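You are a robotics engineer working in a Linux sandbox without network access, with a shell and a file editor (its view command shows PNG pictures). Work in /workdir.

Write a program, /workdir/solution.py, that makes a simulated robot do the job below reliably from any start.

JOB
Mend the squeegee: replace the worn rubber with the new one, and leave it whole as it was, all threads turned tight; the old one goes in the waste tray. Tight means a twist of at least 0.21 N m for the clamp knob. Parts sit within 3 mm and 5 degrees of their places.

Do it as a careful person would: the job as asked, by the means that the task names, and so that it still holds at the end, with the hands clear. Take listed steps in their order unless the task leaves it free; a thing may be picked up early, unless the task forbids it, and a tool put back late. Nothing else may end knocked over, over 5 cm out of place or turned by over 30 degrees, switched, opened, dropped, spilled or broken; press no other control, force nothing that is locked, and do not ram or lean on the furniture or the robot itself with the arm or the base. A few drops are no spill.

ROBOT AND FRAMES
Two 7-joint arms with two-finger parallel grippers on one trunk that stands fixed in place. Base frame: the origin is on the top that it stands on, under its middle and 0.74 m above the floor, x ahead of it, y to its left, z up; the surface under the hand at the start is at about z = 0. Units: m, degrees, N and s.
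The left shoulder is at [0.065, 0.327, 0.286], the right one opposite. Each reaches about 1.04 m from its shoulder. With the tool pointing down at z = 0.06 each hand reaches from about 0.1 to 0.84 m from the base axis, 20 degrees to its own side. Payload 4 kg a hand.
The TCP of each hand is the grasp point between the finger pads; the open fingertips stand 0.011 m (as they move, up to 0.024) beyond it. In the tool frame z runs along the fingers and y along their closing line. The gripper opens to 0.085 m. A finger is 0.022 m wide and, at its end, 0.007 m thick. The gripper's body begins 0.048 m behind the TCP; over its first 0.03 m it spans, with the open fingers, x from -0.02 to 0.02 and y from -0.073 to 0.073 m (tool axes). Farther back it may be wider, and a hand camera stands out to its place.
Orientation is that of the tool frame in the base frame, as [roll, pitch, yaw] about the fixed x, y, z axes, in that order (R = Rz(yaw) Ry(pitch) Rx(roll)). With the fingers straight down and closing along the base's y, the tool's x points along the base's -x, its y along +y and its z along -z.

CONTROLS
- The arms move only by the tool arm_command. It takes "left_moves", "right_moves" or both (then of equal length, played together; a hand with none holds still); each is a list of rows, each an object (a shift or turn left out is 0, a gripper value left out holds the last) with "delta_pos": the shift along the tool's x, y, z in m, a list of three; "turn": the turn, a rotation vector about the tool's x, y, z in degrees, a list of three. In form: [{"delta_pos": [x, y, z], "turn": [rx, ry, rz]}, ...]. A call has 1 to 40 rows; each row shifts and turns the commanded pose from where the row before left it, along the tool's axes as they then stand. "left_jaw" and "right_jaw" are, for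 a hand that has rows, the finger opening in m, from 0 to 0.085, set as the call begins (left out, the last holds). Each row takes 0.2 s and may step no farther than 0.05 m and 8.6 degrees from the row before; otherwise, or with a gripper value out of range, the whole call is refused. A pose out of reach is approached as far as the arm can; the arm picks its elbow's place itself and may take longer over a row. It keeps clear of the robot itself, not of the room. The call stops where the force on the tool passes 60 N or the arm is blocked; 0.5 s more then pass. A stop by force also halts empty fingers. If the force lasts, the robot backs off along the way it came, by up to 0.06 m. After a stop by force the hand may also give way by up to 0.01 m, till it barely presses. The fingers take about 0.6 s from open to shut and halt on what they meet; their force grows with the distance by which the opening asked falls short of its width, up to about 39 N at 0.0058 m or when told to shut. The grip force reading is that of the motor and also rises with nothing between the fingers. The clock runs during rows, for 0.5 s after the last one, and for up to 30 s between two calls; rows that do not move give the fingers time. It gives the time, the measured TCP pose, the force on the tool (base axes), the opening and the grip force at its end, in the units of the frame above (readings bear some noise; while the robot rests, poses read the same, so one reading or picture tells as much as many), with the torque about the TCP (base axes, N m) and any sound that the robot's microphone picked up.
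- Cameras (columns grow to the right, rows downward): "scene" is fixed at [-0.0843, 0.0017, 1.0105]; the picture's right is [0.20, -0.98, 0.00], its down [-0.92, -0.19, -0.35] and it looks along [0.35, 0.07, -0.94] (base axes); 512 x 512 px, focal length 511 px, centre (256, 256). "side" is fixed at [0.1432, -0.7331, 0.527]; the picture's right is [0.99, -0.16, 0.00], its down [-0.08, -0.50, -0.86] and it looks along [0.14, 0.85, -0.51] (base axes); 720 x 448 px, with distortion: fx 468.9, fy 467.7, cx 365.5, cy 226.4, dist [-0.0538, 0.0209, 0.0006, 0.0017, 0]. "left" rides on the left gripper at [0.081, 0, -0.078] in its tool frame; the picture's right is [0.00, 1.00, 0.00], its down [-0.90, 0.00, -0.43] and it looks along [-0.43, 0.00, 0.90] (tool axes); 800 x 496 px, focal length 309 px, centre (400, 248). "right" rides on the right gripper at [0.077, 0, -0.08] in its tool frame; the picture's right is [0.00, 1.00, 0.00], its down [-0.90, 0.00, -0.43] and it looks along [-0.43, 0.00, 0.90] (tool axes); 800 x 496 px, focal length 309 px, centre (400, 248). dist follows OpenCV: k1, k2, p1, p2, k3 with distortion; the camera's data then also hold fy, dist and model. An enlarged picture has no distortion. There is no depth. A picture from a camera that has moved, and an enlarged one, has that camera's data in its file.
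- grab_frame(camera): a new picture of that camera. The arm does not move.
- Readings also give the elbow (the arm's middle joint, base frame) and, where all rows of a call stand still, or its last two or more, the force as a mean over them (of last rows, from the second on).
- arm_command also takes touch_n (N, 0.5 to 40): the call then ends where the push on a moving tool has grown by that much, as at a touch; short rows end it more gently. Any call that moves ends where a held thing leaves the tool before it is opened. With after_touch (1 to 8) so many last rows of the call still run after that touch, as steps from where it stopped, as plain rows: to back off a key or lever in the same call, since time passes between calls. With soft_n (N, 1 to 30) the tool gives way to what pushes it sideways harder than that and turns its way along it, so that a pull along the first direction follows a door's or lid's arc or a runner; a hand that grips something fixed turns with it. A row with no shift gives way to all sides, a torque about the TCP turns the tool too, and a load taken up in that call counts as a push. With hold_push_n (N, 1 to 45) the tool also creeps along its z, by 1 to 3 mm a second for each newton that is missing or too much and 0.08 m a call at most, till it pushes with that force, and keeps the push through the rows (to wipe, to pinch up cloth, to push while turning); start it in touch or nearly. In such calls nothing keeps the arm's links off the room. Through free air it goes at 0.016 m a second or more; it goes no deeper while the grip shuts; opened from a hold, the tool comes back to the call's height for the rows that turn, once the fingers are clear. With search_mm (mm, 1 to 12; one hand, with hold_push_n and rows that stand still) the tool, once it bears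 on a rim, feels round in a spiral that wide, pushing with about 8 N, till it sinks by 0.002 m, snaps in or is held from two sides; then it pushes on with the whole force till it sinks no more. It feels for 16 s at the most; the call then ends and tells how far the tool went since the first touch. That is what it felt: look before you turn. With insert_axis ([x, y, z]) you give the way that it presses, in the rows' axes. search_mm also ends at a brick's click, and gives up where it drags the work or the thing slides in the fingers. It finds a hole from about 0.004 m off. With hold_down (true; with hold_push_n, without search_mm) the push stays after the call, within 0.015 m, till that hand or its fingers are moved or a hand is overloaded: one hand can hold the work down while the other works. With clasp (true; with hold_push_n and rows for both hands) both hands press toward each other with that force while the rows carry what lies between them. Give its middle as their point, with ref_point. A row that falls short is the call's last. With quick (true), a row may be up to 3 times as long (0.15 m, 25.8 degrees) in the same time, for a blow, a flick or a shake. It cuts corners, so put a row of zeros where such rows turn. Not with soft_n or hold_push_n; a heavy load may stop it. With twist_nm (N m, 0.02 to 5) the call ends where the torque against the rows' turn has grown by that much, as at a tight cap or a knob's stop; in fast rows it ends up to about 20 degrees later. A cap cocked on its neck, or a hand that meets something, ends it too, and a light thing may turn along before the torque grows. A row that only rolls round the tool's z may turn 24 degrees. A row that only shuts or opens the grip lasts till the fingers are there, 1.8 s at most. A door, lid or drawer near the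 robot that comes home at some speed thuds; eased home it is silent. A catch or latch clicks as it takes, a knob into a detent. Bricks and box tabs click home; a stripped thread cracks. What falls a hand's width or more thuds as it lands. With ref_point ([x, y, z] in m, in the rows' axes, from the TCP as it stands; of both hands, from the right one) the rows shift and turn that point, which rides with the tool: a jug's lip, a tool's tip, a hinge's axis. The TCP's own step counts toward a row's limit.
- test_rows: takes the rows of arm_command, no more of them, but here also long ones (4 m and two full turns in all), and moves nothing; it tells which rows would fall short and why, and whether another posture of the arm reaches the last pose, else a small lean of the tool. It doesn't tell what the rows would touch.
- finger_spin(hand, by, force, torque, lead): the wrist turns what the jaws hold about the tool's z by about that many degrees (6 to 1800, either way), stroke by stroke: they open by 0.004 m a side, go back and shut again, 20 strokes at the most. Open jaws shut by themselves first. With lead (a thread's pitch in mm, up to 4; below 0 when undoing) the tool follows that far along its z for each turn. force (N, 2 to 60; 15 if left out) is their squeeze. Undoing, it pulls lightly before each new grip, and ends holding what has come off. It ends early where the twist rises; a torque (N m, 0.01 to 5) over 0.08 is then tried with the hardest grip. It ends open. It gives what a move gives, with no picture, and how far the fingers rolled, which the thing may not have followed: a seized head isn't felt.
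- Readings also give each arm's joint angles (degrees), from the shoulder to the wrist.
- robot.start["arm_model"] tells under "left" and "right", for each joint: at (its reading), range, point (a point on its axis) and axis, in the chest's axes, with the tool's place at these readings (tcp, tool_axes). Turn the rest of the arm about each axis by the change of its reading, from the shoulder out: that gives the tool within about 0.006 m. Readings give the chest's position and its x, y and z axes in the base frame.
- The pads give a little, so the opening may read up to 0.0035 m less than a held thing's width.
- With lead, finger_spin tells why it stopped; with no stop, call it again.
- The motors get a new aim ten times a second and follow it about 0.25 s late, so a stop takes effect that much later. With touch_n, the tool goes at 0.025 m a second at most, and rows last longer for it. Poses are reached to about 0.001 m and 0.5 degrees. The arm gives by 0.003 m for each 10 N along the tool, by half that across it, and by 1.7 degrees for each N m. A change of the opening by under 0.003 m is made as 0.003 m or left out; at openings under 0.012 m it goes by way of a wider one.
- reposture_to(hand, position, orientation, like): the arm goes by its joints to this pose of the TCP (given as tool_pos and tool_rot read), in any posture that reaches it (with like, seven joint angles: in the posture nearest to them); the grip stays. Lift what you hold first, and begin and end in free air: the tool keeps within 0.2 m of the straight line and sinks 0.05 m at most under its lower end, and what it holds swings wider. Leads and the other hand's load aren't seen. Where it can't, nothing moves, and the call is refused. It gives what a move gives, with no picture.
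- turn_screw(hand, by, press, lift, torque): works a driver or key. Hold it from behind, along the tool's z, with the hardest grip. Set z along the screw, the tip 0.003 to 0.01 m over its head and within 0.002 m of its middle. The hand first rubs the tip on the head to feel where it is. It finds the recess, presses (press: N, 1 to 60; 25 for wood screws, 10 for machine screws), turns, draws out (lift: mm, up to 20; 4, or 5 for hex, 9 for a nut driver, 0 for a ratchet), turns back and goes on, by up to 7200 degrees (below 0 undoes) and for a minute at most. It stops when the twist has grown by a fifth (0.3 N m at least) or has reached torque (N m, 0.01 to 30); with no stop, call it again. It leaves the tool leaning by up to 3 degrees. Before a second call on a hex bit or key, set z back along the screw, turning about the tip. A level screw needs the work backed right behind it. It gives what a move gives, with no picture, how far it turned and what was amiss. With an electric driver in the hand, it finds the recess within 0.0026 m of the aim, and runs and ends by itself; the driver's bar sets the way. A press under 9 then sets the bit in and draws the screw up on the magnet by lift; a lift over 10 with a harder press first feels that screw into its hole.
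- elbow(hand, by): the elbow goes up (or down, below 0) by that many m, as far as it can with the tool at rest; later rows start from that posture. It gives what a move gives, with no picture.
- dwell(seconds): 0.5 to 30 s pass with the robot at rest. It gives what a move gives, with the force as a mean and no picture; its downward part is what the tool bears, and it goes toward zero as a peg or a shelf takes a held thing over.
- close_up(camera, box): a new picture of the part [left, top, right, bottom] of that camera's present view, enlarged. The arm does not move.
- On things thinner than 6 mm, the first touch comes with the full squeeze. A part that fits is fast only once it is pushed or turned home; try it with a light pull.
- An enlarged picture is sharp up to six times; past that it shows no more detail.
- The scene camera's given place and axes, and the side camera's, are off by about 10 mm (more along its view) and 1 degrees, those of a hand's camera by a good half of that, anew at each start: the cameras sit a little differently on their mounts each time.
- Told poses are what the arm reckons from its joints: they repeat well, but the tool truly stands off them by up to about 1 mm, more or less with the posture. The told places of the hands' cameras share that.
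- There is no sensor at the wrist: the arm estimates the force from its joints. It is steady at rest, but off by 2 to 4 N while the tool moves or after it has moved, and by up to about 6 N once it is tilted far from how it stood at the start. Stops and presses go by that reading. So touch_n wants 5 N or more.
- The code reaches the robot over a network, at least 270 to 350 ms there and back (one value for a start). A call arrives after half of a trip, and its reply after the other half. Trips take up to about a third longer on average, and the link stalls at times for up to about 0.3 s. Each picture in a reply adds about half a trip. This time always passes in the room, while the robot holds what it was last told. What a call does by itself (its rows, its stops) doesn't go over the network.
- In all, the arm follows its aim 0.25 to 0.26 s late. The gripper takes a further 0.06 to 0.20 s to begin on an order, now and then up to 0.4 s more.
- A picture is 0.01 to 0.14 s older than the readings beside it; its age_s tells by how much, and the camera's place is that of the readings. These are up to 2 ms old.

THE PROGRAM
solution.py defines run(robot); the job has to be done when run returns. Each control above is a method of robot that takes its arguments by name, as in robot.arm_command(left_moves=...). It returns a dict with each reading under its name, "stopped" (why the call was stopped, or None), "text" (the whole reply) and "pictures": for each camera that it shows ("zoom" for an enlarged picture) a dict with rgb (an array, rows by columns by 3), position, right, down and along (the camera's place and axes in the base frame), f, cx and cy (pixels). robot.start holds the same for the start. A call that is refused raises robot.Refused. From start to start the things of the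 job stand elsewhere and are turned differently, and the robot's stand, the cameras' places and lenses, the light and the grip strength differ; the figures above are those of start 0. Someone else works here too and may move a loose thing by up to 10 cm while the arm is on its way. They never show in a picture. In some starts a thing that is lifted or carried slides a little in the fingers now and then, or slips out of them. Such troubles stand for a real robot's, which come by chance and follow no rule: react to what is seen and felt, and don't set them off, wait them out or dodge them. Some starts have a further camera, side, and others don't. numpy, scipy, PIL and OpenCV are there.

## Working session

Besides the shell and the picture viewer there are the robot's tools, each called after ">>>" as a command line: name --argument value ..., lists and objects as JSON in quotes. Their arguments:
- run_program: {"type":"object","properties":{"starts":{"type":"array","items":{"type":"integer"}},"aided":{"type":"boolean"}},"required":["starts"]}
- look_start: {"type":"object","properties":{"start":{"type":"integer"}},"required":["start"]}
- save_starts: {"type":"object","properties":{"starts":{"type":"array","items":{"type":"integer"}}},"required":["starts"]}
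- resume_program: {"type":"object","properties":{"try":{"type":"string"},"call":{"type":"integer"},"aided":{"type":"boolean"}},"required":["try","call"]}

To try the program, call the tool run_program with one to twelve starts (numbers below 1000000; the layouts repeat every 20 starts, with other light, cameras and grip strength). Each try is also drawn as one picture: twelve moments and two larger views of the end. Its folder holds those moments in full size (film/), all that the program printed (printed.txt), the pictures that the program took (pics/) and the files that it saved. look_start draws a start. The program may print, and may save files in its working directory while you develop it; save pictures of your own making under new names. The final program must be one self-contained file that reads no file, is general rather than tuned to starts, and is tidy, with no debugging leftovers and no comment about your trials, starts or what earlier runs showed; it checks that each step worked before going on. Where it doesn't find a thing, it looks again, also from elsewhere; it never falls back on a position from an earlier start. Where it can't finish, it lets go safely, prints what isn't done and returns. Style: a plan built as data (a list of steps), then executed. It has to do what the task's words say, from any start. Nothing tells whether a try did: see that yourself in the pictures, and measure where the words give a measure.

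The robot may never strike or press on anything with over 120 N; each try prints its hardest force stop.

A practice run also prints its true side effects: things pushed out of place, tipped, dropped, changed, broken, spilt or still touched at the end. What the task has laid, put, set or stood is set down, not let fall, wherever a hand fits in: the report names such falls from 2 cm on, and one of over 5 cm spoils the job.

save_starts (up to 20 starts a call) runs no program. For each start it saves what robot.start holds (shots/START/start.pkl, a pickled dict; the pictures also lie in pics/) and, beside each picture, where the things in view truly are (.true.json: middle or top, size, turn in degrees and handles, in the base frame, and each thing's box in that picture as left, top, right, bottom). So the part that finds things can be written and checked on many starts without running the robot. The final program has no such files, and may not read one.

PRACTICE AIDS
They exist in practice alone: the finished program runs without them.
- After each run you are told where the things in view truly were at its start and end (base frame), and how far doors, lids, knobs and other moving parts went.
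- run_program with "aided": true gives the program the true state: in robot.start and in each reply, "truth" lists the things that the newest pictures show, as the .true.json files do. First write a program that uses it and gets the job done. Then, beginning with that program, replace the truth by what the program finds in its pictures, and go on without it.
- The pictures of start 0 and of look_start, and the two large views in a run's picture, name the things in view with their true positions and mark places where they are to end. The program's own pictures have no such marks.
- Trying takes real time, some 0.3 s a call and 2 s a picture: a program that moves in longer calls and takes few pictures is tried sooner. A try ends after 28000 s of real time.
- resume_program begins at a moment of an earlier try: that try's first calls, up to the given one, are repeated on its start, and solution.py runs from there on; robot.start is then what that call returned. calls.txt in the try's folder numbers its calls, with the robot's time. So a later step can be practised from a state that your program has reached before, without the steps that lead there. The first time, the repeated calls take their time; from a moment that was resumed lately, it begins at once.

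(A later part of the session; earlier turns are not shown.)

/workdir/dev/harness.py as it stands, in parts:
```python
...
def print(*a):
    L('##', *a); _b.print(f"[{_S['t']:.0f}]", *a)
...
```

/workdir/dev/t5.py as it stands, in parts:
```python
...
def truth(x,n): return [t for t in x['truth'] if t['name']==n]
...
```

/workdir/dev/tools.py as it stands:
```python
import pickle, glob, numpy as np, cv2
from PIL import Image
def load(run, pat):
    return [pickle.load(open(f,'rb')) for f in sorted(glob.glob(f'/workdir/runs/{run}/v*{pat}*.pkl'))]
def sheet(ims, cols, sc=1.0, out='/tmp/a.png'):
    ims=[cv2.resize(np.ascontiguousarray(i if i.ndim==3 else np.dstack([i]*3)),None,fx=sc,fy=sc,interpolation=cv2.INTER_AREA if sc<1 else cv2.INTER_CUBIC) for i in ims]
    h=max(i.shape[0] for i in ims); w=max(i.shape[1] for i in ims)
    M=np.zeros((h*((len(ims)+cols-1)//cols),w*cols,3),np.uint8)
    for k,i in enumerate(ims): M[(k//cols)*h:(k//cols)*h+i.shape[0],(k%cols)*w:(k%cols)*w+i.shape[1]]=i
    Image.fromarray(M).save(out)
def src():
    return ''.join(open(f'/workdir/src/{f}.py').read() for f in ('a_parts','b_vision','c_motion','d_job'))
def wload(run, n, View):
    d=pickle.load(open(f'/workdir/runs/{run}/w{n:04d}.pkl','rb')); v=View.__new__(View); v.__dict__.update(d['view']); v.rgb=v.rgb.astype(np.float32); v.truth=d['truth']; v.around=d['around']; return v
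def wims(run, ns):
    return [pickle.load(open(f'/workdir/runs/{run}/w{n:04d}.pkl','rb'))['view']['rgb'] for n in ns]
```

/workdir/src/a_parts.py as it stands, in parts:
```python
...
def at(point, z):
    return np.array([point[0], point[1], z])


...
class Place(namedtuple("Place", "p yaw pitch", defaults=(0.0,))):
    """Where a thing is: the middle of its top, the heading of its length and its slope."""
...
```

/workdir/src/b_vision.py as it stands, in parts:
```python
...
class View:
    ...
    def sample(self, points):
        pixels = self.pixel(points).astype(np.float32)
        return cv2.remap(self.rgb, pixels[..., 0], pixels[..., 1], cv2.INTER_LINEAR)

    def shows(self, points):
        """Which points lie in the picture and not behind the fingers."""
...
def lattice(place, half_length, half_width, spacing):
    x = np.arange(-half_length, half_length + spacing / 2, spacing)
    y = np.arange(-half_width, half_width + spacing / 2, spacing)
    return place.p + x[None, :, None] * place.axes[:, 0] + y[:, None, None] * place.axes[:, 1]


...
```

View /tmp/a.png

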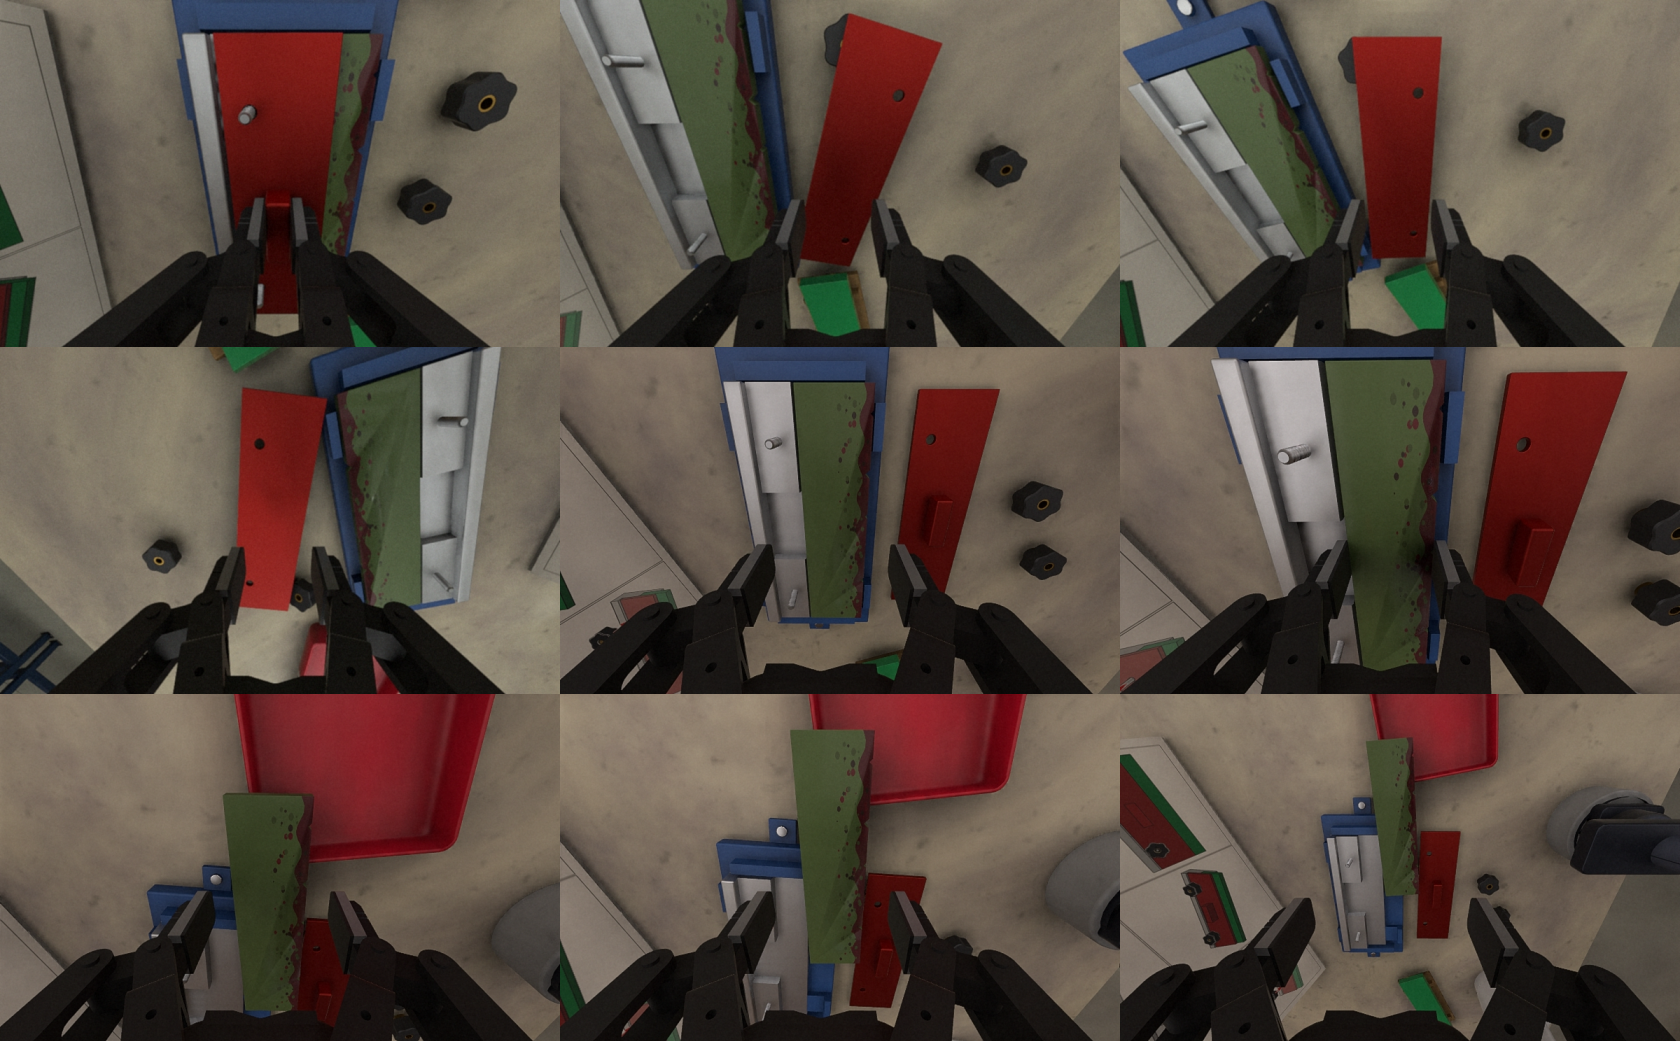

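```bash
cd /workdir/dev; python3 - <<'E'
from tools import *
exec(src())
np.set_printoptions(precision=2,suppress=True,linewidth=170)
x=load('009_start7','after_worn')[0]; im=x['pic']['rgb']; a=cv2.resize(im[205:300,490:590],None,fx=5,fy=5,interpolation=cv2.INTER_CUBIC)
print([t for t in x['truth'] if t['name']=='clamp knob'])
for name,(r,c) in dict(head=(250,548),hub=(248,524),table=(220,580)).items(): print(name,im[r-2:r+3,c-2:c+3].reshape(-1,3).mean(0))
ims=[a]
for run,n in (('011_start7',167),('011_start7',186),('011_start7',200),('011_start7',226),('011_start0',193),('011_start0',211)):
    v=wload(run,n,View); t=v.truth['clamp bar'][0]; up=t['tilt']<90
    pl=Place(at(t['centre'],t['centre'][2]+(-.0055 if up else .0095)),t['yaw'])
    g=v.sample(lattice(pl,.05,.02,.0005)); r=np.log(g[...,0]+4)
    hp=np.abs(cv2.GaussianBlur(r,(0,0),1.5)-cv2.GaussianBlur(r,(0,0),5))[:,20:-20]
    print(run,n,up,np.percentile(hp,[50,90,97,99]), v.shows(lattice(pl,.04,.015,.002)).mean())
    ims.append(cv2.resize(np.clip(g*1.4,0,255).astype(np.uint8),None,fx=2.5,fy=2.5))
v=wload('011_start0',121,View); ims.append(v.rgb.astype(np.uint8)[::2,::2])
sheet(ims,3,1)
E
```

```text
[{'name': 'clamp knob', 'centre': [0.736, -0.128, 0.015], 'size': [0.031, 0.03, 0.021], 'yaw': -22.0, 'tilt': 90, 'foot_top_z': [-0.005, 0.034]}, {'name': 'clamp knob', 'centre': [0.65, -0.105, 0.011], 'size': [0.031, 0.03, 0.021], 'yaw': 118.0, 'tilt': 0, 'foot_top_z': [0.0, 0.021]}]
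head [35.08 34.4  33.08]
hub [126.44  99.96  44.4 ]
table [112.04 103.88  86.48]
011_start7 167 True [0.01 0.05 0.08 0.11] 1.0
011_start7 186 False [0.01 0.02 0.02 0.02] 1.0
011_start7 200 False [0.   0.01 0.01 0.02] 1.0
011_start7 226 False [0.   0.01 0.01 0.02] 1.0
011_start0 193 True [0.01 0.07 0.14 0.18] 1.0
011_start0 211 True [0.01 0.07 0.14 0.2 ] 1.0
```

View /tmp/a.png

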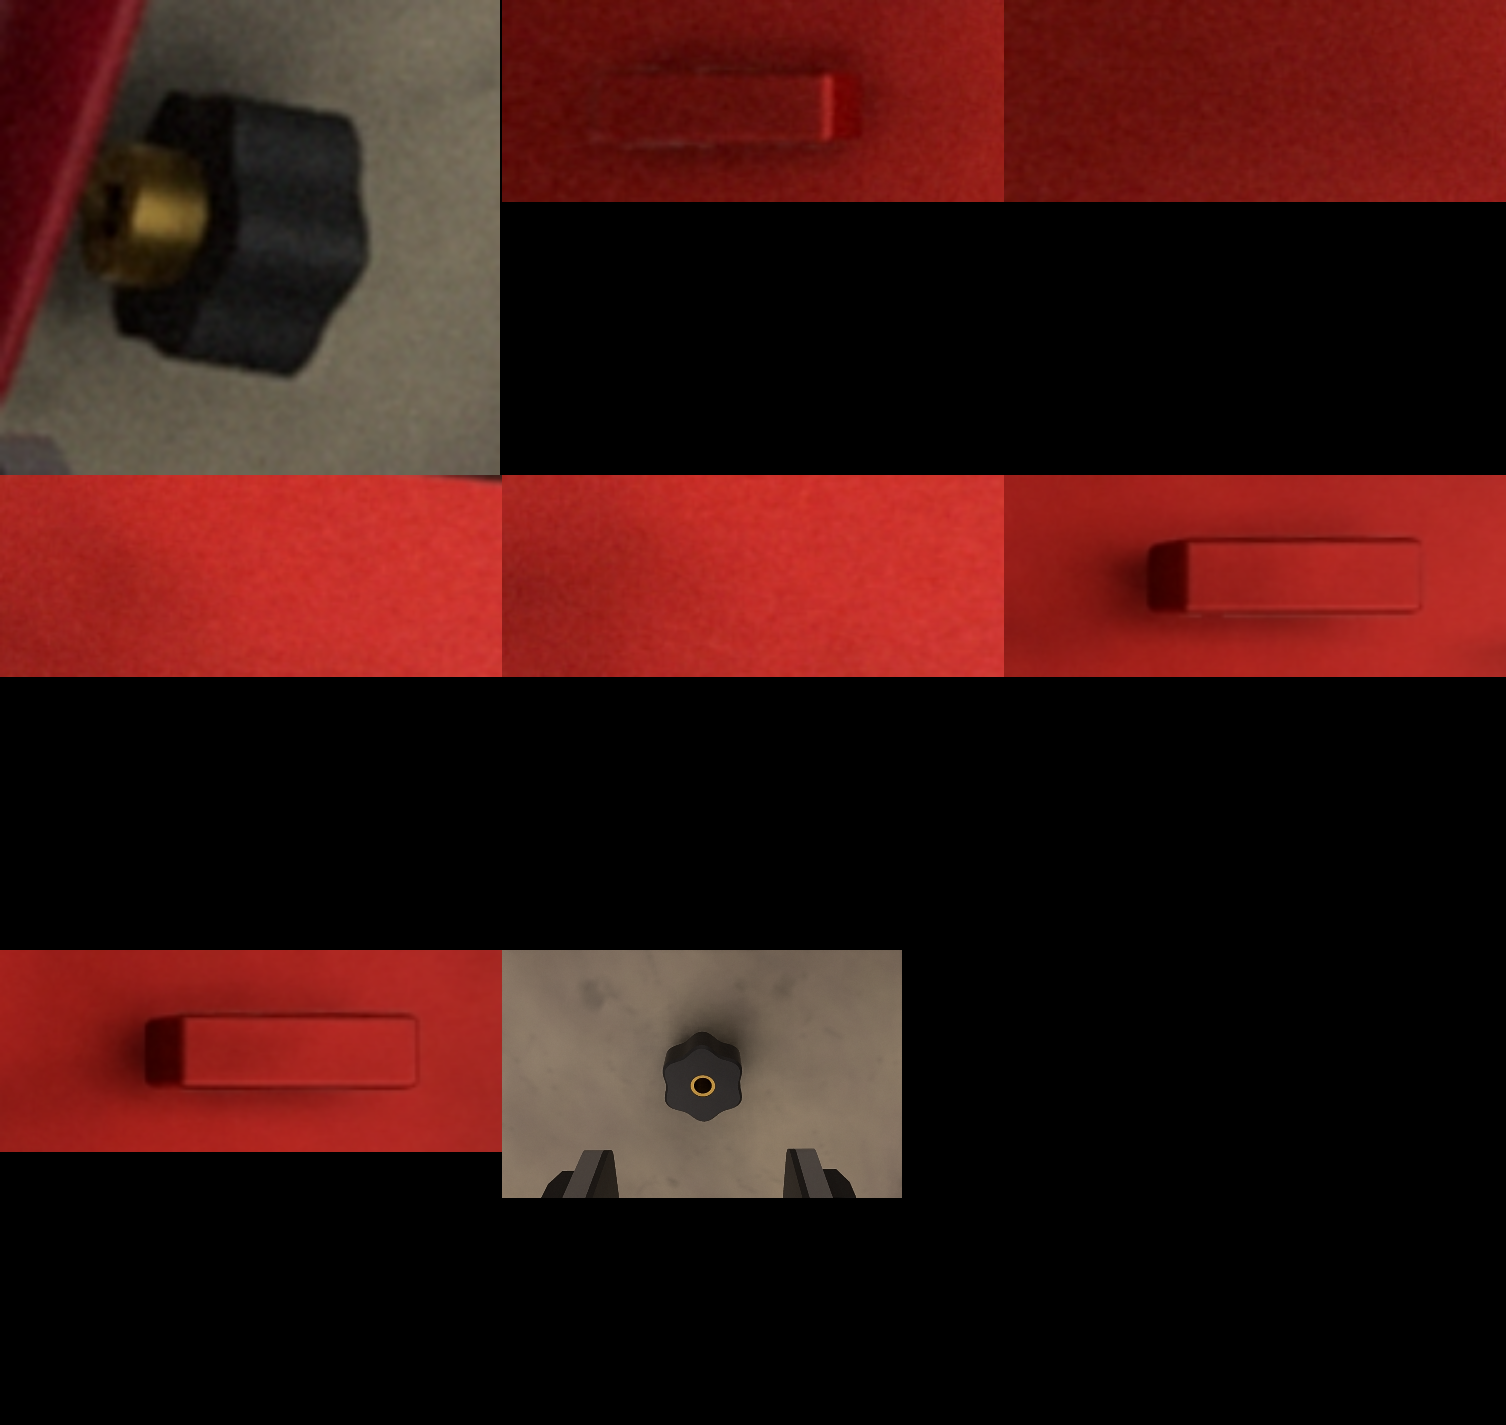

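```bash
cd /workdir; ls; wc -l src/*.py dev/*.py; cat src/a_parts.py
```

```text
__pycache__
build.sh
dev
pics
runs
shots
solution.py
src
start0
summ.py
   94 src/a_parts.py
  275 src/b_vision.py
  202 src/c_motion.py
  599 src/d_job.py
  167 dev/aided.py
   30 dev/col.py
   81 dev/harness.py
   63 dev/lib.py
   13 dev/mont.py
   13 dev/p1.py
   16 dev/p2.py
   46 dev/p3.py
   53 dev/p4.py
   47 dev/p5.py
   13 dev/p6.py
   19 dev/p7.py
   16 dev/t1.py
   13 dev/t2.py
   25 dev/t3.py
    9 dev/t4.py
   33 dev/t5.py
   33 dev/t6.py
   16 dev/tools.py
   61 dev/v0.py
 1937 total
"""Mend the squeegee: take it apart, swap the rubber and clamp it together again.

Lengths are in metres and angles in degrees, in the robot's base frame. The squeegee's own
frame has x along it and y from the rubber towards the holder's back wall.
"""
from collections import namedtuple
from itertools import product

import cv2
import numpy as np
from scipy.ndimage import gaussian_filter1d
from scipy.optimize import least_squares
from scipy.spatial import ConvexHull
from scipy.spatial.transform import Rotation

# ---------------------------------------------------------------------------------- the parts

# A flat, oblong thing. Its colour is a range of log(red / green) and of log(blue / green),
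# and its tint is the mix of channels in which it stands out from what lies round it.
Slab = namedtuple("Slab", "name length width thickness colour tint")

NEW_RUBBER = Slab("new rubber", 0.2, 0.05, 0.01, ((-9, -0.42), (-9, -0.2)), (-0.5, 1, -0.5))
WORN_RUBBER = Slab("worn rubber", 0.2, 0.05, 0.01, ((-0.42, 0.03), (-9, -0.33)), (0, 0, -1))
BAR = Slab("clamp bar", 0.2, 0.057, 0.005, ((0.85, 9), (-9, 0.03)), (1, -1, 0))
TRAY = Slab("waste tray", 0.26, 0.13, 0.03, ((0.65, 9), (-0.1, 9)), (1, -1, 0))
FIXTURE = Slab("fixture", 0.3, 0.115, 0.02, ((-9, -0.06), (0.16, 9)), None)
KNOB = Slab("knob", 0.033, 0.033, 0.021, None, None)

# How a part is gripped: its width there, the opening on the way in, how far the fingertips go
# below its top, how far off its middle they take it, and the turn after which it is the same.
Grip = namedtuple("Grip", "width opening depth aside period")

KNOB_GRIP = Grip(0.03, 0.046, 0.0125, 0.0, 60)
BAR_GRIP = Grip(0.014, 0.04, -0.003, 0.008, 180)
RUBBER_GRIP = Grip(0.048, 0.066, 0.0085, 0.008, 180)

STUD_X, STUD_Y, STUD_TOP, STUD_TIP_RADIUS = 0.066, 0.008, 0.049, 0.00205
FIXTURE_Y = -0.011
SLOT_Y, SLOT_TOP = -0.0303, 0.03
BAR_Y, BAR_TOP = -0.006, 0.0345
KNOB_TOP, KNOB_LOOSE_TOP, RING_RADIUS = 0.055, 0.0615, 0.00445
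THREAD_PITCH, THREAD_TURNS = 0.001, 6
REST_TOP, REST_WIDTH, TRAY_FLOOR = 0.014, 0.07, 0.004
TIGHT_NM = 0.21

UP = np.array([0.0, 0.0, 1.0])


class Trouble(Exception):
    """A step did not work."""


def unit(angle):
    return np.array([np.cos(np.radians(angle)), np.sin(np.radians(angle)), 0.0])


def heading(vector):
    return np.degrees(np.arctan2(vector[1], vector[0]))


def wrap(angle, period=360):
    return (angle + period / 2) % period - period / 2


def at(point, z):
    return np.array([point[0], point[1], z])


def apart(a, b):
    """The level distance between two points."""
    return np.hypot(a[0] - b[0], a[1] - b[1])


class Place(namedtuple("Place", "p yaw pitch", defaults=(0.0,))):
    """Where a thing is: the middle of its top, the heading of its length and its slope."""

    @property
    def axes(self):
        return Rotation.from_euler("ZY", [self.yaw, self.pitch], degrees=True).as_matrix()

    def point(self, x, y, z=0.0):
        return self.p + self.axes @ [x, y, z]

    def local(self, points):
        return (points - self.p) @ self.axes

    def corners(self, length, width):
        return np.array([self.point(i * length / 2, j * width / 2) for i in (-1, 1) for j in (-1, 1)])

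    def gap(self, points, length, width):
        """How far points lie outside the oblong of this size."""
        beyond = np.abs(self.local(points)[..., :2]) - [length / 2, width / 2]
        return np.linalg.norm(np.maximum(beyond, 0), axis=-1)
```

```bash
cd /workdir; cat src/b_vision.py
```

```text
# ------------------------------------------------------------------------------------- seeing


def fingertip(opening):
    """How far the fingertips stand beyond the TCP."""
    return np.sqrt(0.057 ** 2 - (opening / 2 - 0.006) ** 2) - 0.033


class View:
    """A picture with its camera; for a hand's camera also the tool's pose and opening."""

    def __init__(self, picture, correction=np.zeros(6), tool=None):
        self.rgb = picture["rgb"].astype(np.float32)
        self.focal = picture["f"]
        self.centre = np.array([picture["cx"], picture["cy"]]) - 0.5
        told = np.array([picture["right"], picture["down"], picture["along"]]).T
        self.told = Rotation.from_matrix(told).as_matrix(), np.array(picture["position"])
        self.tool = tool
        self.correct(correction)

    def correct(self, correction):
        """Turn and shift the camera on its mount."""
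        axes, eye = self.told
        self.axes = axes @ Rotation.from_rotvec(correction[:3]).as_matrix()
        self.eye = eye + axes @ correction[3:]

    def pixel(self, points):
        seen = (points - self.eye) @ self.axes
        return self.centre + self.focal * seen[..., :2] / np.maximum(seen[..., 2:], 1e-3)

    def ray(self, pixels):
        slope = (pixels - self.centre) / self.focal
        return np.concatenate([slope, np.ones_like(slope[..., :1])], -1) @ self.axes.T

    def on_level(self, pixels, z):
        ray = self.ray(pixels)
        return self.eye + ray * (z - self.eye[2]) / np.minimum(ray[..., 2:], -0.05)

    def relevel(self, points, z):
        """Where the lines of sight to these points meet another level."""
        return self.on_level(self.pixel(points), z)

    def sample(self, points):
        pixels = self.pixel(points).astype(np.float32)
        return cv2.remap(self.rgb, pixels[..., 0], pixels[..., 1], cv2.INTER_LINEAR)

    def shows(self, points):
        """Which points lie in the picture and not behind the fingers."""
        pixels = self.pixel(points)
        shown = np.all((pixels > 2) & (pixels < np.array(self.rgb.shape[1::-1]) - 3), axis=-1)
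        if self.tool:
            position, axes, opening = self.tool
            eye, points = (self.eye - position) @ axes, (points - position) @ axes
            for face in (0.013, -0.013):
                part = (eye[0] - face) / np.maximum(eye[0] - points[..., 0], 1e-6)
                cross = eye + part[..., None] * (points - eye)
                blocked = (np.abs(cross[..., 1]) > opening / 2 - 0.002) | (cross[..., 2] < -0.044)
                shown &= ~((part < 1.02) & blocked & (cross[..., 2] < fingertip(opening) + 0.004))
        return shown

    def mask(self, colour):
        return has_colour(cv2.GaussianBlur(self.rgb, (0, 0), 0.8), colour)


def has_colour(rgb, colour):
    logs = np.log(rgb + 4)
    (red_low, red_high), (blue_low, blue_high) = colour
    red, blue = logs[..., 0] - logs[..., 1], logs[..., 2] - logs[..., 1]
    return (red > red_low) & (red < red_high) & (blue > blue_low) & (blue < blue_high)


def lattice(place, half_length, half_width, spacing):
    x = np.arange(-half_length, half_length + spacing / 2, spacing)
    y = np.arange(-half_width, half_width + spacing / 2, spacing)
    return place.p + x[None, :, None] * place.axes[:, 0] + y[:, None, None] * place.axes[:, 1]


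def edge_offsets(view, points, normals, reach, tint):
    """Where along each normal the tint falls most steeply, and how steeply."""
    steps = np.linspace(-reach, reach, 41)
    profile = view.sample(points[:, None] + normals[:, None] * steps[None, :, None]) @ np.array(tint, float)
    fall = -gaussian_filter1d(profile, 2.0, axis=1, order=1, mode="nearest")
    peak = fall.argmax(axis=1)[:, None]
    weight = np.maximum(fall - 0.5 * fall.max(axis=1, keepdims=True), 0) * (np.abs(np.arange(41) - peak) <= 6)
    return (weight * steps).sum(axis=1) / (weight.sum(axis=1) + 1e-9), fall.max(axis=1)


def blobs(view, slab, level, join=0.004):
    """Patches of a slab's colour as (place, length, width), supposing that they lie at this level."""
    size = 2 * int(join * view.focal / (view.eye[2] - level) / 2) + 1
    mask = cv2.morphologyEx(view.mask(slab.colour).astype(np.uint8), cv2.MORPH_OPEN, np.ones((2, 2), np.uint8))
    mask = cv2.morphologyEx(mask, cv2.MORPH_CLOSE, np.ones((size, size), np.uint8))
    found = []
    for contour in cv2.findContours(mask, cv2.RETR_EXTERNAL, cv2.CHAIN_APPROX_NONE)[0]:
        if len(contour) < 30:
            continue
        outline = view.on_level(contour[:, 0] - 0.5, level)[:, :2].astype(np.float32)
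        middle, sides, angle = cv2.minAreaRect(outline)
        if min(sides) > 0.015 and max(sides) > 0.04:
            found.append((Place(at(middle, level), angle + 90 * (sides[1] > sides[0])), max(sides), min(sides)))
    return found


def fit_slab(view, slab, guess, stiff=False, ends=True):
    """Fit the outline of a slab's top to the picture; None unless the outline is really there.

    With stiff, the height and slope stay as guessed. Without ends, the long sides are enough.
    """
    along, across = np.linspace(-0.46, 0.46, 40) * slab.length, np.linspace(-0.36, 0.36, 16) * slab.width
    outline, normals, sides = [], [], []
    for sign in (-1, 1):
        outline += [(x, sign * slab.width / 2, 0) for x in along] + [(sign * slab.length / 2, y, 0) for y in across]
        normals += [(0, sign, 0)] * len(along) + [(sign, 0, 0)] * len(across)
        sides += [1 + sign] * len(along) + [2 + sign] * len(across)
    outline, normals, sides = np.array(outline), np.array(normals, float), np.array(sides)
    start = np.r_[guess.p, guess.yaw, guess.pitch]
    leeway = np.array([1, 1, 2e-6, 1e3, 2e-3] if stiff else [1, 1, 0.02, 1e3, 10])
    place = guess

    for reach in (0.012, 0.005, 0.002):
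        points, outward = place.p + outline @ place.axes.T, normals @ place.axes.T
        offsets, steepness = edge_offsets(view, points, outward, reach, slab.tint)
        shown = view.shows(points)
        used = shown & (steepness > 0.6)
        if used.sum() < 25:
            return None
        rays = view.ray(view.pixel(points + outward * offsets[:, None]))[used]

        def misses(values):
            trial = Place(values[:3], values[3], values[4])
            eye, ways = trial.local(view.eye), rays @ trial.axes
            return ((eye - ways * (eye[2] / ways[:, 2:]) - outline[used]) * normals[used]).sum(axis=1)

        scale = reach / 8
        fit = least_squares(lambda v: np.r_[misses(v) / scale, (v - start) / leeway * 2e-4 / scale],
                            np.r_[place.p, place.yaw, place.pitch], loss="cauchy",
                            x_scale=[1e-3, 1e-3, 1e-3, 0.5, 0.5], max_nfev=40)
        place = Place(fit.x[:3], fit.x[3], fit.x[4])

    good = np.abs(misses(fit.x)) < max(0.0006, 0.7 * np.linalg.norm(place.p - view.eye) / view.focal)
    counts = np.bincount(sides[used][good], minlength=4)
    whole = min(counts[0], counts[2]) >= 8 and (max(counts[1], counts[3]) >= 7 or not ends)
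    return place if whole and good.sum() > 0.62 * shown.sum() else None


def rough_slabs(view, slab, level):
    """Patches of about a slab's size, of which a part may be hidden."""
    return [place for place, length, width in blobs(view, slab, level)
            if 0.55 < length / slab.length < 1.3 and 0.72 < width / slab.width < 1.45]


def find_slabs(view, slab, last):
    """Every slab of this kind in a close picture, at whatever height it lies."""
    guesses, level = [last], last.p[2]
    for rough, length, _ in blobs(view, slab, level):
        height = view.eye[2] - (view.eye[2] - level) * slab.length / length
        guesses += [Place(rough.point(end * (slab.length - length) / 2, 0), rough.yaw) for end in (-1, 1)]
        if -0.01 < height < 0.09:
            guesses.append(Place(view.relevel(rough.p, height), rough.yaw))
    fits = [fit_slab(view, slab, guess, stiff=slab is TRAY) for guess in guesses]
    return [place for place in fits if place and -0.005 < place.p[2] < 0.08]


def bar_heading(view, bar):
    """The bar's place, headed so that its holes lie on the side of its y."""
    dips = []
    for side in (1, -1):
        spots = np.array([[bar.point(x, side * (STUD_Y - BAR_Y)) for x in (end * STUD_X, end * 0.085)] for end in (-1, 1)])
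        redness = view.sample(spots) @ np.array(BAR.tint, float)
        dips.append(((1 - redness[:, 0] / np.maximum(redness[:, 1], 1)) * view.shows(spots).all(axis=1)).max())
    return bar if dips[0] > dips[1] else Place(bar.p, bar.yaw + 180, -bar.pitch)


def fit_circle(view, centre, radius, reach, tint):
    """The middle and radius of a bright disc, and the part of its rim that was seen."""
    normals = np.array([unit(angle) for angle in np.arange(0, 360, 7.5)])
    for _ in range(2):
        offsets, steepness = edge_offsets(view, centre + normals * radius, normals, reach, tint)
        fit = least_squares(lambda v: (normals[:, :2] @ v[:2] + v[2] - offsets) / 1e-4, np.zeros(3),
                            loss="cauchy", x_scale=1e-3)
        centre = centre + at(fit.x, 0)
    return centre, radius + fit.x[2], np.mean((np.abs(fit.fun) < 3) & (steepness > 0.3))


def annulus(inner, outer, spacing):
    half = int(outer / spacing) + 1
    radii = np.hypot(*np.mgrid[-half:half + 1, -half:half + 1]) * spacing
    kernel = ((radii >= inner) & (radii < outer)).astype(np.float32)
    return kernel / kernel.sum()


def find_rings(view, near, reach):
    """The brass rings of upright knobs whose tops are about level with a point, the clearest first."""
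    spacing = 0.0004 if reach < 0.06 else 0.0007
    points = lattice(Place(near, 0), reach + 0.012, reach + 0.012, spacing)
    rgb = view.sample(points)
    brass = rgb[..., :2].min(axis=-1) - rgb[..., 2]
    ring, head = annulus(0.0032, 0.0044, spacing), annulus(0.0062, 0.0108, spacing)
    score = cv2.filter2D(brass, -1, ring) - 2 * cv2.filter2D(np.abs(brass), -1, head)
    score[cv2.filter2D(rgb[..., 0], -1, ring) < 1.4 * cv2.filter2D(rgb[..., 0], -1, head)] = 0
    found = []
    while score.max() > 5 and len(found) < 4:
        peak = points[np.unravel_index(score.argmax(), score.shape)]
        score[np.linalg.norm(points - peak, axis=-1) < 0.015] = 0
        centre, radius, seen = fit_circle(view, peak, RING_RADIUS, 0.0014, (0.6, 0.4, 0))
        if seen > 0.6 and abs(radius - RING_RADIUS) < 0.0007:
            found.append(centre)
    return found


def find_knobs(views, near, reach):
    """The tops of upright knobs, at whatever height, where two views' lines of sight to a ring meet."""
    rays = [[view.ray(view.pixel(ring)) for level in (near[2], KNOB.thickness, 0.045, KNOB_LOOSE_TOP)
             for ring in find_rings(view, at(near, level), reach)] for view in views]
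    found = []
    for first, second in product(*rays):
        lengths = np.linalg.lstsq(np.c_[first, -second], views[1].eye - views[0].eye, rcond=None)[0]
        one, other = views[0].eye + first * lengths[0], views[1].eye + second * lengths[1]
        if np.linalg.norm(one - other) < 0.0015 and 0.015 < one[2] < 0.08:
            found.append((one + other) / 2)
    return found


def find_stud(view, near, reach=0.004):
    """The bright tip of a stud, or None."""
    spacing = 0.0002
    points = lattice(Place(near, 0), reach + 0.004, reach + 0.004, spacing)
    grey = view.sample(points)[..., 1]
    rim = annulus(STUD_TIP_RADIUS + 0.0001, STUD_TIP_RADIUS + 0.0008, spacing)
    tip = cv2.filter2D(grey, -1, annulus(0, STUD_TIP_RADIUS - 0.0003, spacing))
    rows, columns = np.indices(rim.shape) - len(rim) // 2
    quarters = [rim * (np.cos(np.arctan2(rows, columns) - angle) > 0.7) for angle in np.arange(8) * np.pi / 4]
    contrast = np.array([tip - cv2.filter2D(grey, -1, quarter / quarter.sum()) for quarter in quarters])
    score = (contrast.mean(axis=0) + contrast.min(axis=0)) * (np.linalg.norm(points - near, axis=-1) < reach)
    if score.max() < 5:
        return None
    peak = points[np.unravel_index(score.argmax(), score.shape)]
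    centre, radius, seen = fit_circle(view, peak, STUD_TIP_RADIUS, 0.0008, (0, 1, 0))
    return centre if seen > 0.6 and abs(radius - STUD_TIP_RADIUS) < 0.0005 else None


def holder_from(ends):
    """The squeegee's frame, from the two knobs or studs in the order of its x."""
    yaw = heading(ends[1] - ends[0])
    return Place(at((ends[0] + ends[1]) / 2 - STUD_Y * unit(yaw + 90), 0), yaw)


def find_fixture(view):
    """The squeegee's frame, roughly: a blue oblong round a red bar, the rubber at its front."""
    for place, length, width in blobs(view, FIXTURE, FIXTURE.thickness, join=0.012):
        if not (0.22 < length < 0.33 and 0.085 < width < 0.145):
            continue
        for bar, bar_length, _ in blobs(view, BAR._replace(colour=((0.85, 9), (-9, 9))), BAR_TOP):
            if apart(bar.p, place.p) < 0.04 and 0.17 < bar_length < 0.23:
                points = lattice(bar, 0.09, 0.05, 0.002)
                worn = has_colour(view.sample(points), WORN_RUBBER.colour)
                if worn.sum() > 20:
                    yaw = bar.yaw + 180 * (bar.local(points[worn])[:, 1].mean() > 0)
                    return Place(at(bar.p - BAR_Y * unit(yaw + 90), 0), wrap(yaw))
    return None


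def solve_mount(sightings, knobs):
    """The correction of a camera's mount that makes all its sightings of the two knobs agree."""
    def misses(values):
        errors = []
        for view, index, pixel in sightings:
            view.correct(values[:6])
            errors += list(view.on_level(pixel, KNOB_TOP)[:2] - values[6:].reshape(2, 2)[index])
        return np.r_[np.array(errors) / 0.0003, values[:3] / 0.012, values[3:6] / 0.008]

    fit = least_squares(misses, np.r_[np.zeros(6), knobs[0][:2], knobs[1][:2]], x_scale=1e-3)
    return fit.x[:6], [at(xy, KNOB_TOP) for xy in fit.x[6:].reshape(2, 2)], np.abs(fit.fun[:-6]).max() * 0.0003
```

```bash
cd /workdir; cat src/c_motion.py
```

```text
# ------------------------------------------------------------------------------------- moving

SHOULDER, WRIST_LENGTH = np.array([0.065, 0.327, 0.286]), 0.3095
PERCH_RADIUS, PERCH_Z, TRAVEL_Z = 0.33, 0.36, 0.11
STROKE = 120
STILL = {"delta_pos": [0.0, 0.0, 0.0]}


class Pose(namedtuple("Pose", "p yaw tilt", defaults=(0.0,))):
    """A pose of a tool that points down. Its camera looks towards the yaw, which is not wrapped."""

    @property
    def axes(self):
        return Rotation.from_euler("ZY", [self.yaw, 180 + self.tilt], degrees=True).as_matrix()

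    def shifted(self, shift):
        return self._replace(p=self.p + shift)

    def turned(self, angle):
        return self._replace(yaw=self.yaw + angle)

    def raised(self, z):
        return self._replace(p=at(self.p, max(self.p[2], z)))

    def near(self, other, distance, angle):
        turn = max(abs(self.yaw - other.yaw), abs(self.tilt - other.tilt))
        return np.linalg.norm(self.p - other.p) < distance and turn < angle


class Hand:
    """One arm with its gripper and camera. Every move starts from the measured pose."""

    def __init__(self, robot, name):
        self.robot, self.name = robot, name
        self.side = 1 if name == "left" else -1
        self.shoulder = SHOULDER * [1, self.side, 1]
        self.pose = Pose(None, 0.0)
        self.correction = np.zeros(6)
        self.perched = False
        self.read(robot.start)
        view = View(robot.start["pictures"][name])
        self.lens = view.focal, np.array(view.rgb.shape[1::-1])
        self.mount = (view.eye - self.pose.p) @ self.axes, self.axes.T @ view.axes

    def read(self, reply):
        axes = Rotation.from_euler("xyz", reply[f"{self.name}_tool_rot"], degrees=True).as_matrix()
        self.note_pose(np.array(reply[f"{self.name}_tool_pos"]), axes)
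        self.opening = reply[f"{self.name}_grip_width"]
        self.twist = reply[f"{self.name}_ft_torque"][2]
        return reply

    def note_pose(self, position, axes):
        yaw = self.pose.yaw + wrap(heading(axes[:, 1]) - 90 - self.pose.yaw)
        tilt = np.degrees(np.arctan2(-axes[:, 2] @ unit(yaw), -axes[2, 2]))
        self.pose, self.axes = Pose(position, yaw, tilt), axes

    def look(self, around=None, margin=0.03):
        """A view from this hand's camera, enlarged round some points if they are given."""
        if around is None:
            picture = self.robot.grab_frame(camera=self.name)["pictures"][self.name]
        else:
            picture = self.robot.close_up(camera=self.name, box=self.box(around, margin))["pictures"]["zoom"]
        view = View(picture, self.correction)
        axes = view.told[0] @ self.mount[1].T
        self.note_pose(view.told[1] - axes @ self.mount[0], axes)
        view.tool = self.pose.p, self.axes, self.opening
        return view

    def box(self, points, margin):
        """The part of the picture that holds these points and a margin round them."""
        focal, size = self.lens
        seen = ((np.atleast_2d(points) - self.pose.p) @ self.axes - self.mount[0]) @ self.mount[1]
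        seen = Rotation.from_rotvec(-self.correction[:3]).apply(seen - self.correction[3:])
        depth = np.maximum(seen[:, 2:], 0.05)
        pixels = np.clip(size / 2 + focal * seen[:, :2] / depth, 42, size - 42)
        border = np.maximum(focal * margin / depth, 42)
        corners = np.r_[np.maximum((pixels - border).min(axis=0), 0), np.minimum((pixels + border).max(axis=0), size)]
        return [int(value) for value in corners]

    def bearing(self, point):
        return heading(point - self.shoulder)

    def strain(self, pose):
        """How awkward a pose is for this arm; infinite where it is surely out of reach."""
        tilt = np.radians(pose.tilt)
        wrist = pose.p + WRIST_LENGTH * (np.sin(tilt) * unit(pose.yaw) + np.cos(tilt) * UP)
        stretch = np.linalg.norm(wrist - self.shoulder)
        wind = self.side * (pose.yaw - self.bearing(wrist)) - 180
        if not (0.245 < stretch < 0.73 and -190 < wind < 160):
            return np.inf
        return (max(0.3 - stretch, stretch - 0.68, 0) / 0.02) ** 2 + (max(-135 - wind, wind - 80, 0) / 25) ** 2

    def perch(self, bearing):
        """A pose high over everything, on a circle round the shoulder."""
        return Pose(at(self.shoulder + PERCH_RADIUS * unit(bearing), PERCH_Z), bearing + self.side * 120)

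    def arc(self, first, last):
        return [self.perch(bearing) for bearing in np.linspace(first, last, int(abs(last - first) / 40) + 2)]

    def route(self, start, goal, height, perched=False):
        """The poses on the way to a goal: up to a height, across and down."""
        if perched:
            return self.arc(self.bearing(start.p), self.bearing(goal.p)) + [goal.raised(height), goal]
        if goal._replace(p=at(goal.p, start.p[2])).near(start, 0.008, 8):
            return [goal]
        return [start.raised(height), goal.raised(height), goal]

    def rows(self, poses, step, turn=7.5):
        rows, last, position, axes = [], self.pose, self.pose.p, self.axes
        for pose in poses:
            angle = np.hypot(pose.yaw - last.yaw, pose.tilt - last.tilt)
            count = int(max(np.linalg.norm(pose.p - last.p) / step, angle / turn)) + 1
            for part in np.arange(1, count + 1) / count:
                between = Pose(*[old + (new - old) * part for old, new in zip(last, pose)])
                rows.append({"delta_pos": ((between.p - position) @ axes).tolist(),
                             "turn": Rotation.from_matrix(axes.T @ between.axes).as_rotvec(degrees=True).tolist()})
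                position, axes = between.p, between.axes
            last = pose
        return rows

    def can_reach(self, goals):
        """Whether the arm can visit these poses one after the other."""
        poses = [self.pose]
        for goal in goals:
            poses += self.route(poses[-1], goal, TRAVEL_Z, self.perched and len(poses) == 1)
        poses = [pose for last, pose in zip(poses, poses[1:]) if not pose.near(last, 0.002, 1)]
        try:
            reply = self.robot.test_rows(**{f"{self.name}_moves": self.rows(poses, 1.0, 90) or [STILL]})
        except self.robot.Refused:
            return False
        return "fall short" not in reply["text"]

    def play(self, rows, jaw=None, **options):
        """Run rows; returns why they were stopped, if they were."""
        options[f"{self.name}_moves"] = rows
        if jaw is not None:
            options[f"{self.name}_jaw"] = jaw
        return self.read(self.robot.arm_command(**options))["stopped"]

    def move(self, pose, step=0.04, rests=1):
        rows = self.rows([pose], step) + [STILL] * rests
        for first in range(0, len(rows), 22):
            stopped = self.play(rows[first:first + 22])
            if stopped:
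                raise Trouble(f"the {self.name} hand was stopped: {stopped}")
        if not self.pose.near(pose, 0.015, 5):
            raise Trouble(f"the {self.name} hand fell short of its goal")

    def settle(self, pose):
        """Move to a pose as exactly as the arm can."""
        for _ in range(4):
            if self.pose.near(pose, 0.0003, 0.2):
                break
            self.move(pose, 0.02, rests=3)

    def travel(self, goal, height=TRAVEL_Z, step=0.04, jaw=None):
        poses, self.perched = self.route(self.pose, goal, height, self.perched), False
        for pose in poses:
            if not self.pose.near(pose, 0.004, 1):
                self.move(pose, step)
        if jaw is not None and abs(self.opening - jaw) > 0.003:
            self.set_jaw(jaw)

    def retire(self, bearing):
        """Go up and out of the way."""
        poses = [] if self.perched else [self.pose.raised(TRAVEL_Z)]
        for pose in poses + self.arc(self.bearing(self.pose.p), bearing):
            if not self.pose.near(pose, 0.01, 3):
                self.move(pose, 0.045)
        self.perched = True

    def lower(self, pose, force, step):
        """Go down to a pose till something bears; returns the height that is left."""
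        for _ in range(4):
            before = self.pose.p[2]
            if not self.play(self.rows([pose], step)[:40], touch_n=force) or before - self.pose.p[2] < 0.001:
                break
            if self.pose.p[2] - pose.p[2] < 0.006:
                break
        return self.pose.p[2] - pose.p[2]

    def set_jaw(self, opening):
        self.play([STILL], opening)

    def roll(self, angle, jaw=None, rise=0.0):
        """Turn about the tool's axis; a positive angle undoes a thread."""
        count = int(np.ceil(abs(angle) / 24))
        rows = [{"delta_pos": [0.0, 0.0, -rise / count], "turn": [0.0, 0.0, -angle / count]}] * count
        stopped = self.play([STILL] * (jaw is not None) + rows, jaw)
        if stopped:
            raise Trouble(f"the {self.name} hand was stopped: {stopped}")

    def stroke(self, angle):
        """Shut on a knob, turn it along its thread, open and go back; returns the twist that was felt."""
        self.roll(angle, 0.0, THREAD_PITCH * angle / 360)
        twist, width = self.twist, self.opening
        self.roll(-angle, KNOB_GRIP.opening - 0.004)
        if abs(width - KNOB_GRIP.width) > 0.005:
            raise Trouble("the fingers missed the knob")
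        return twist
```

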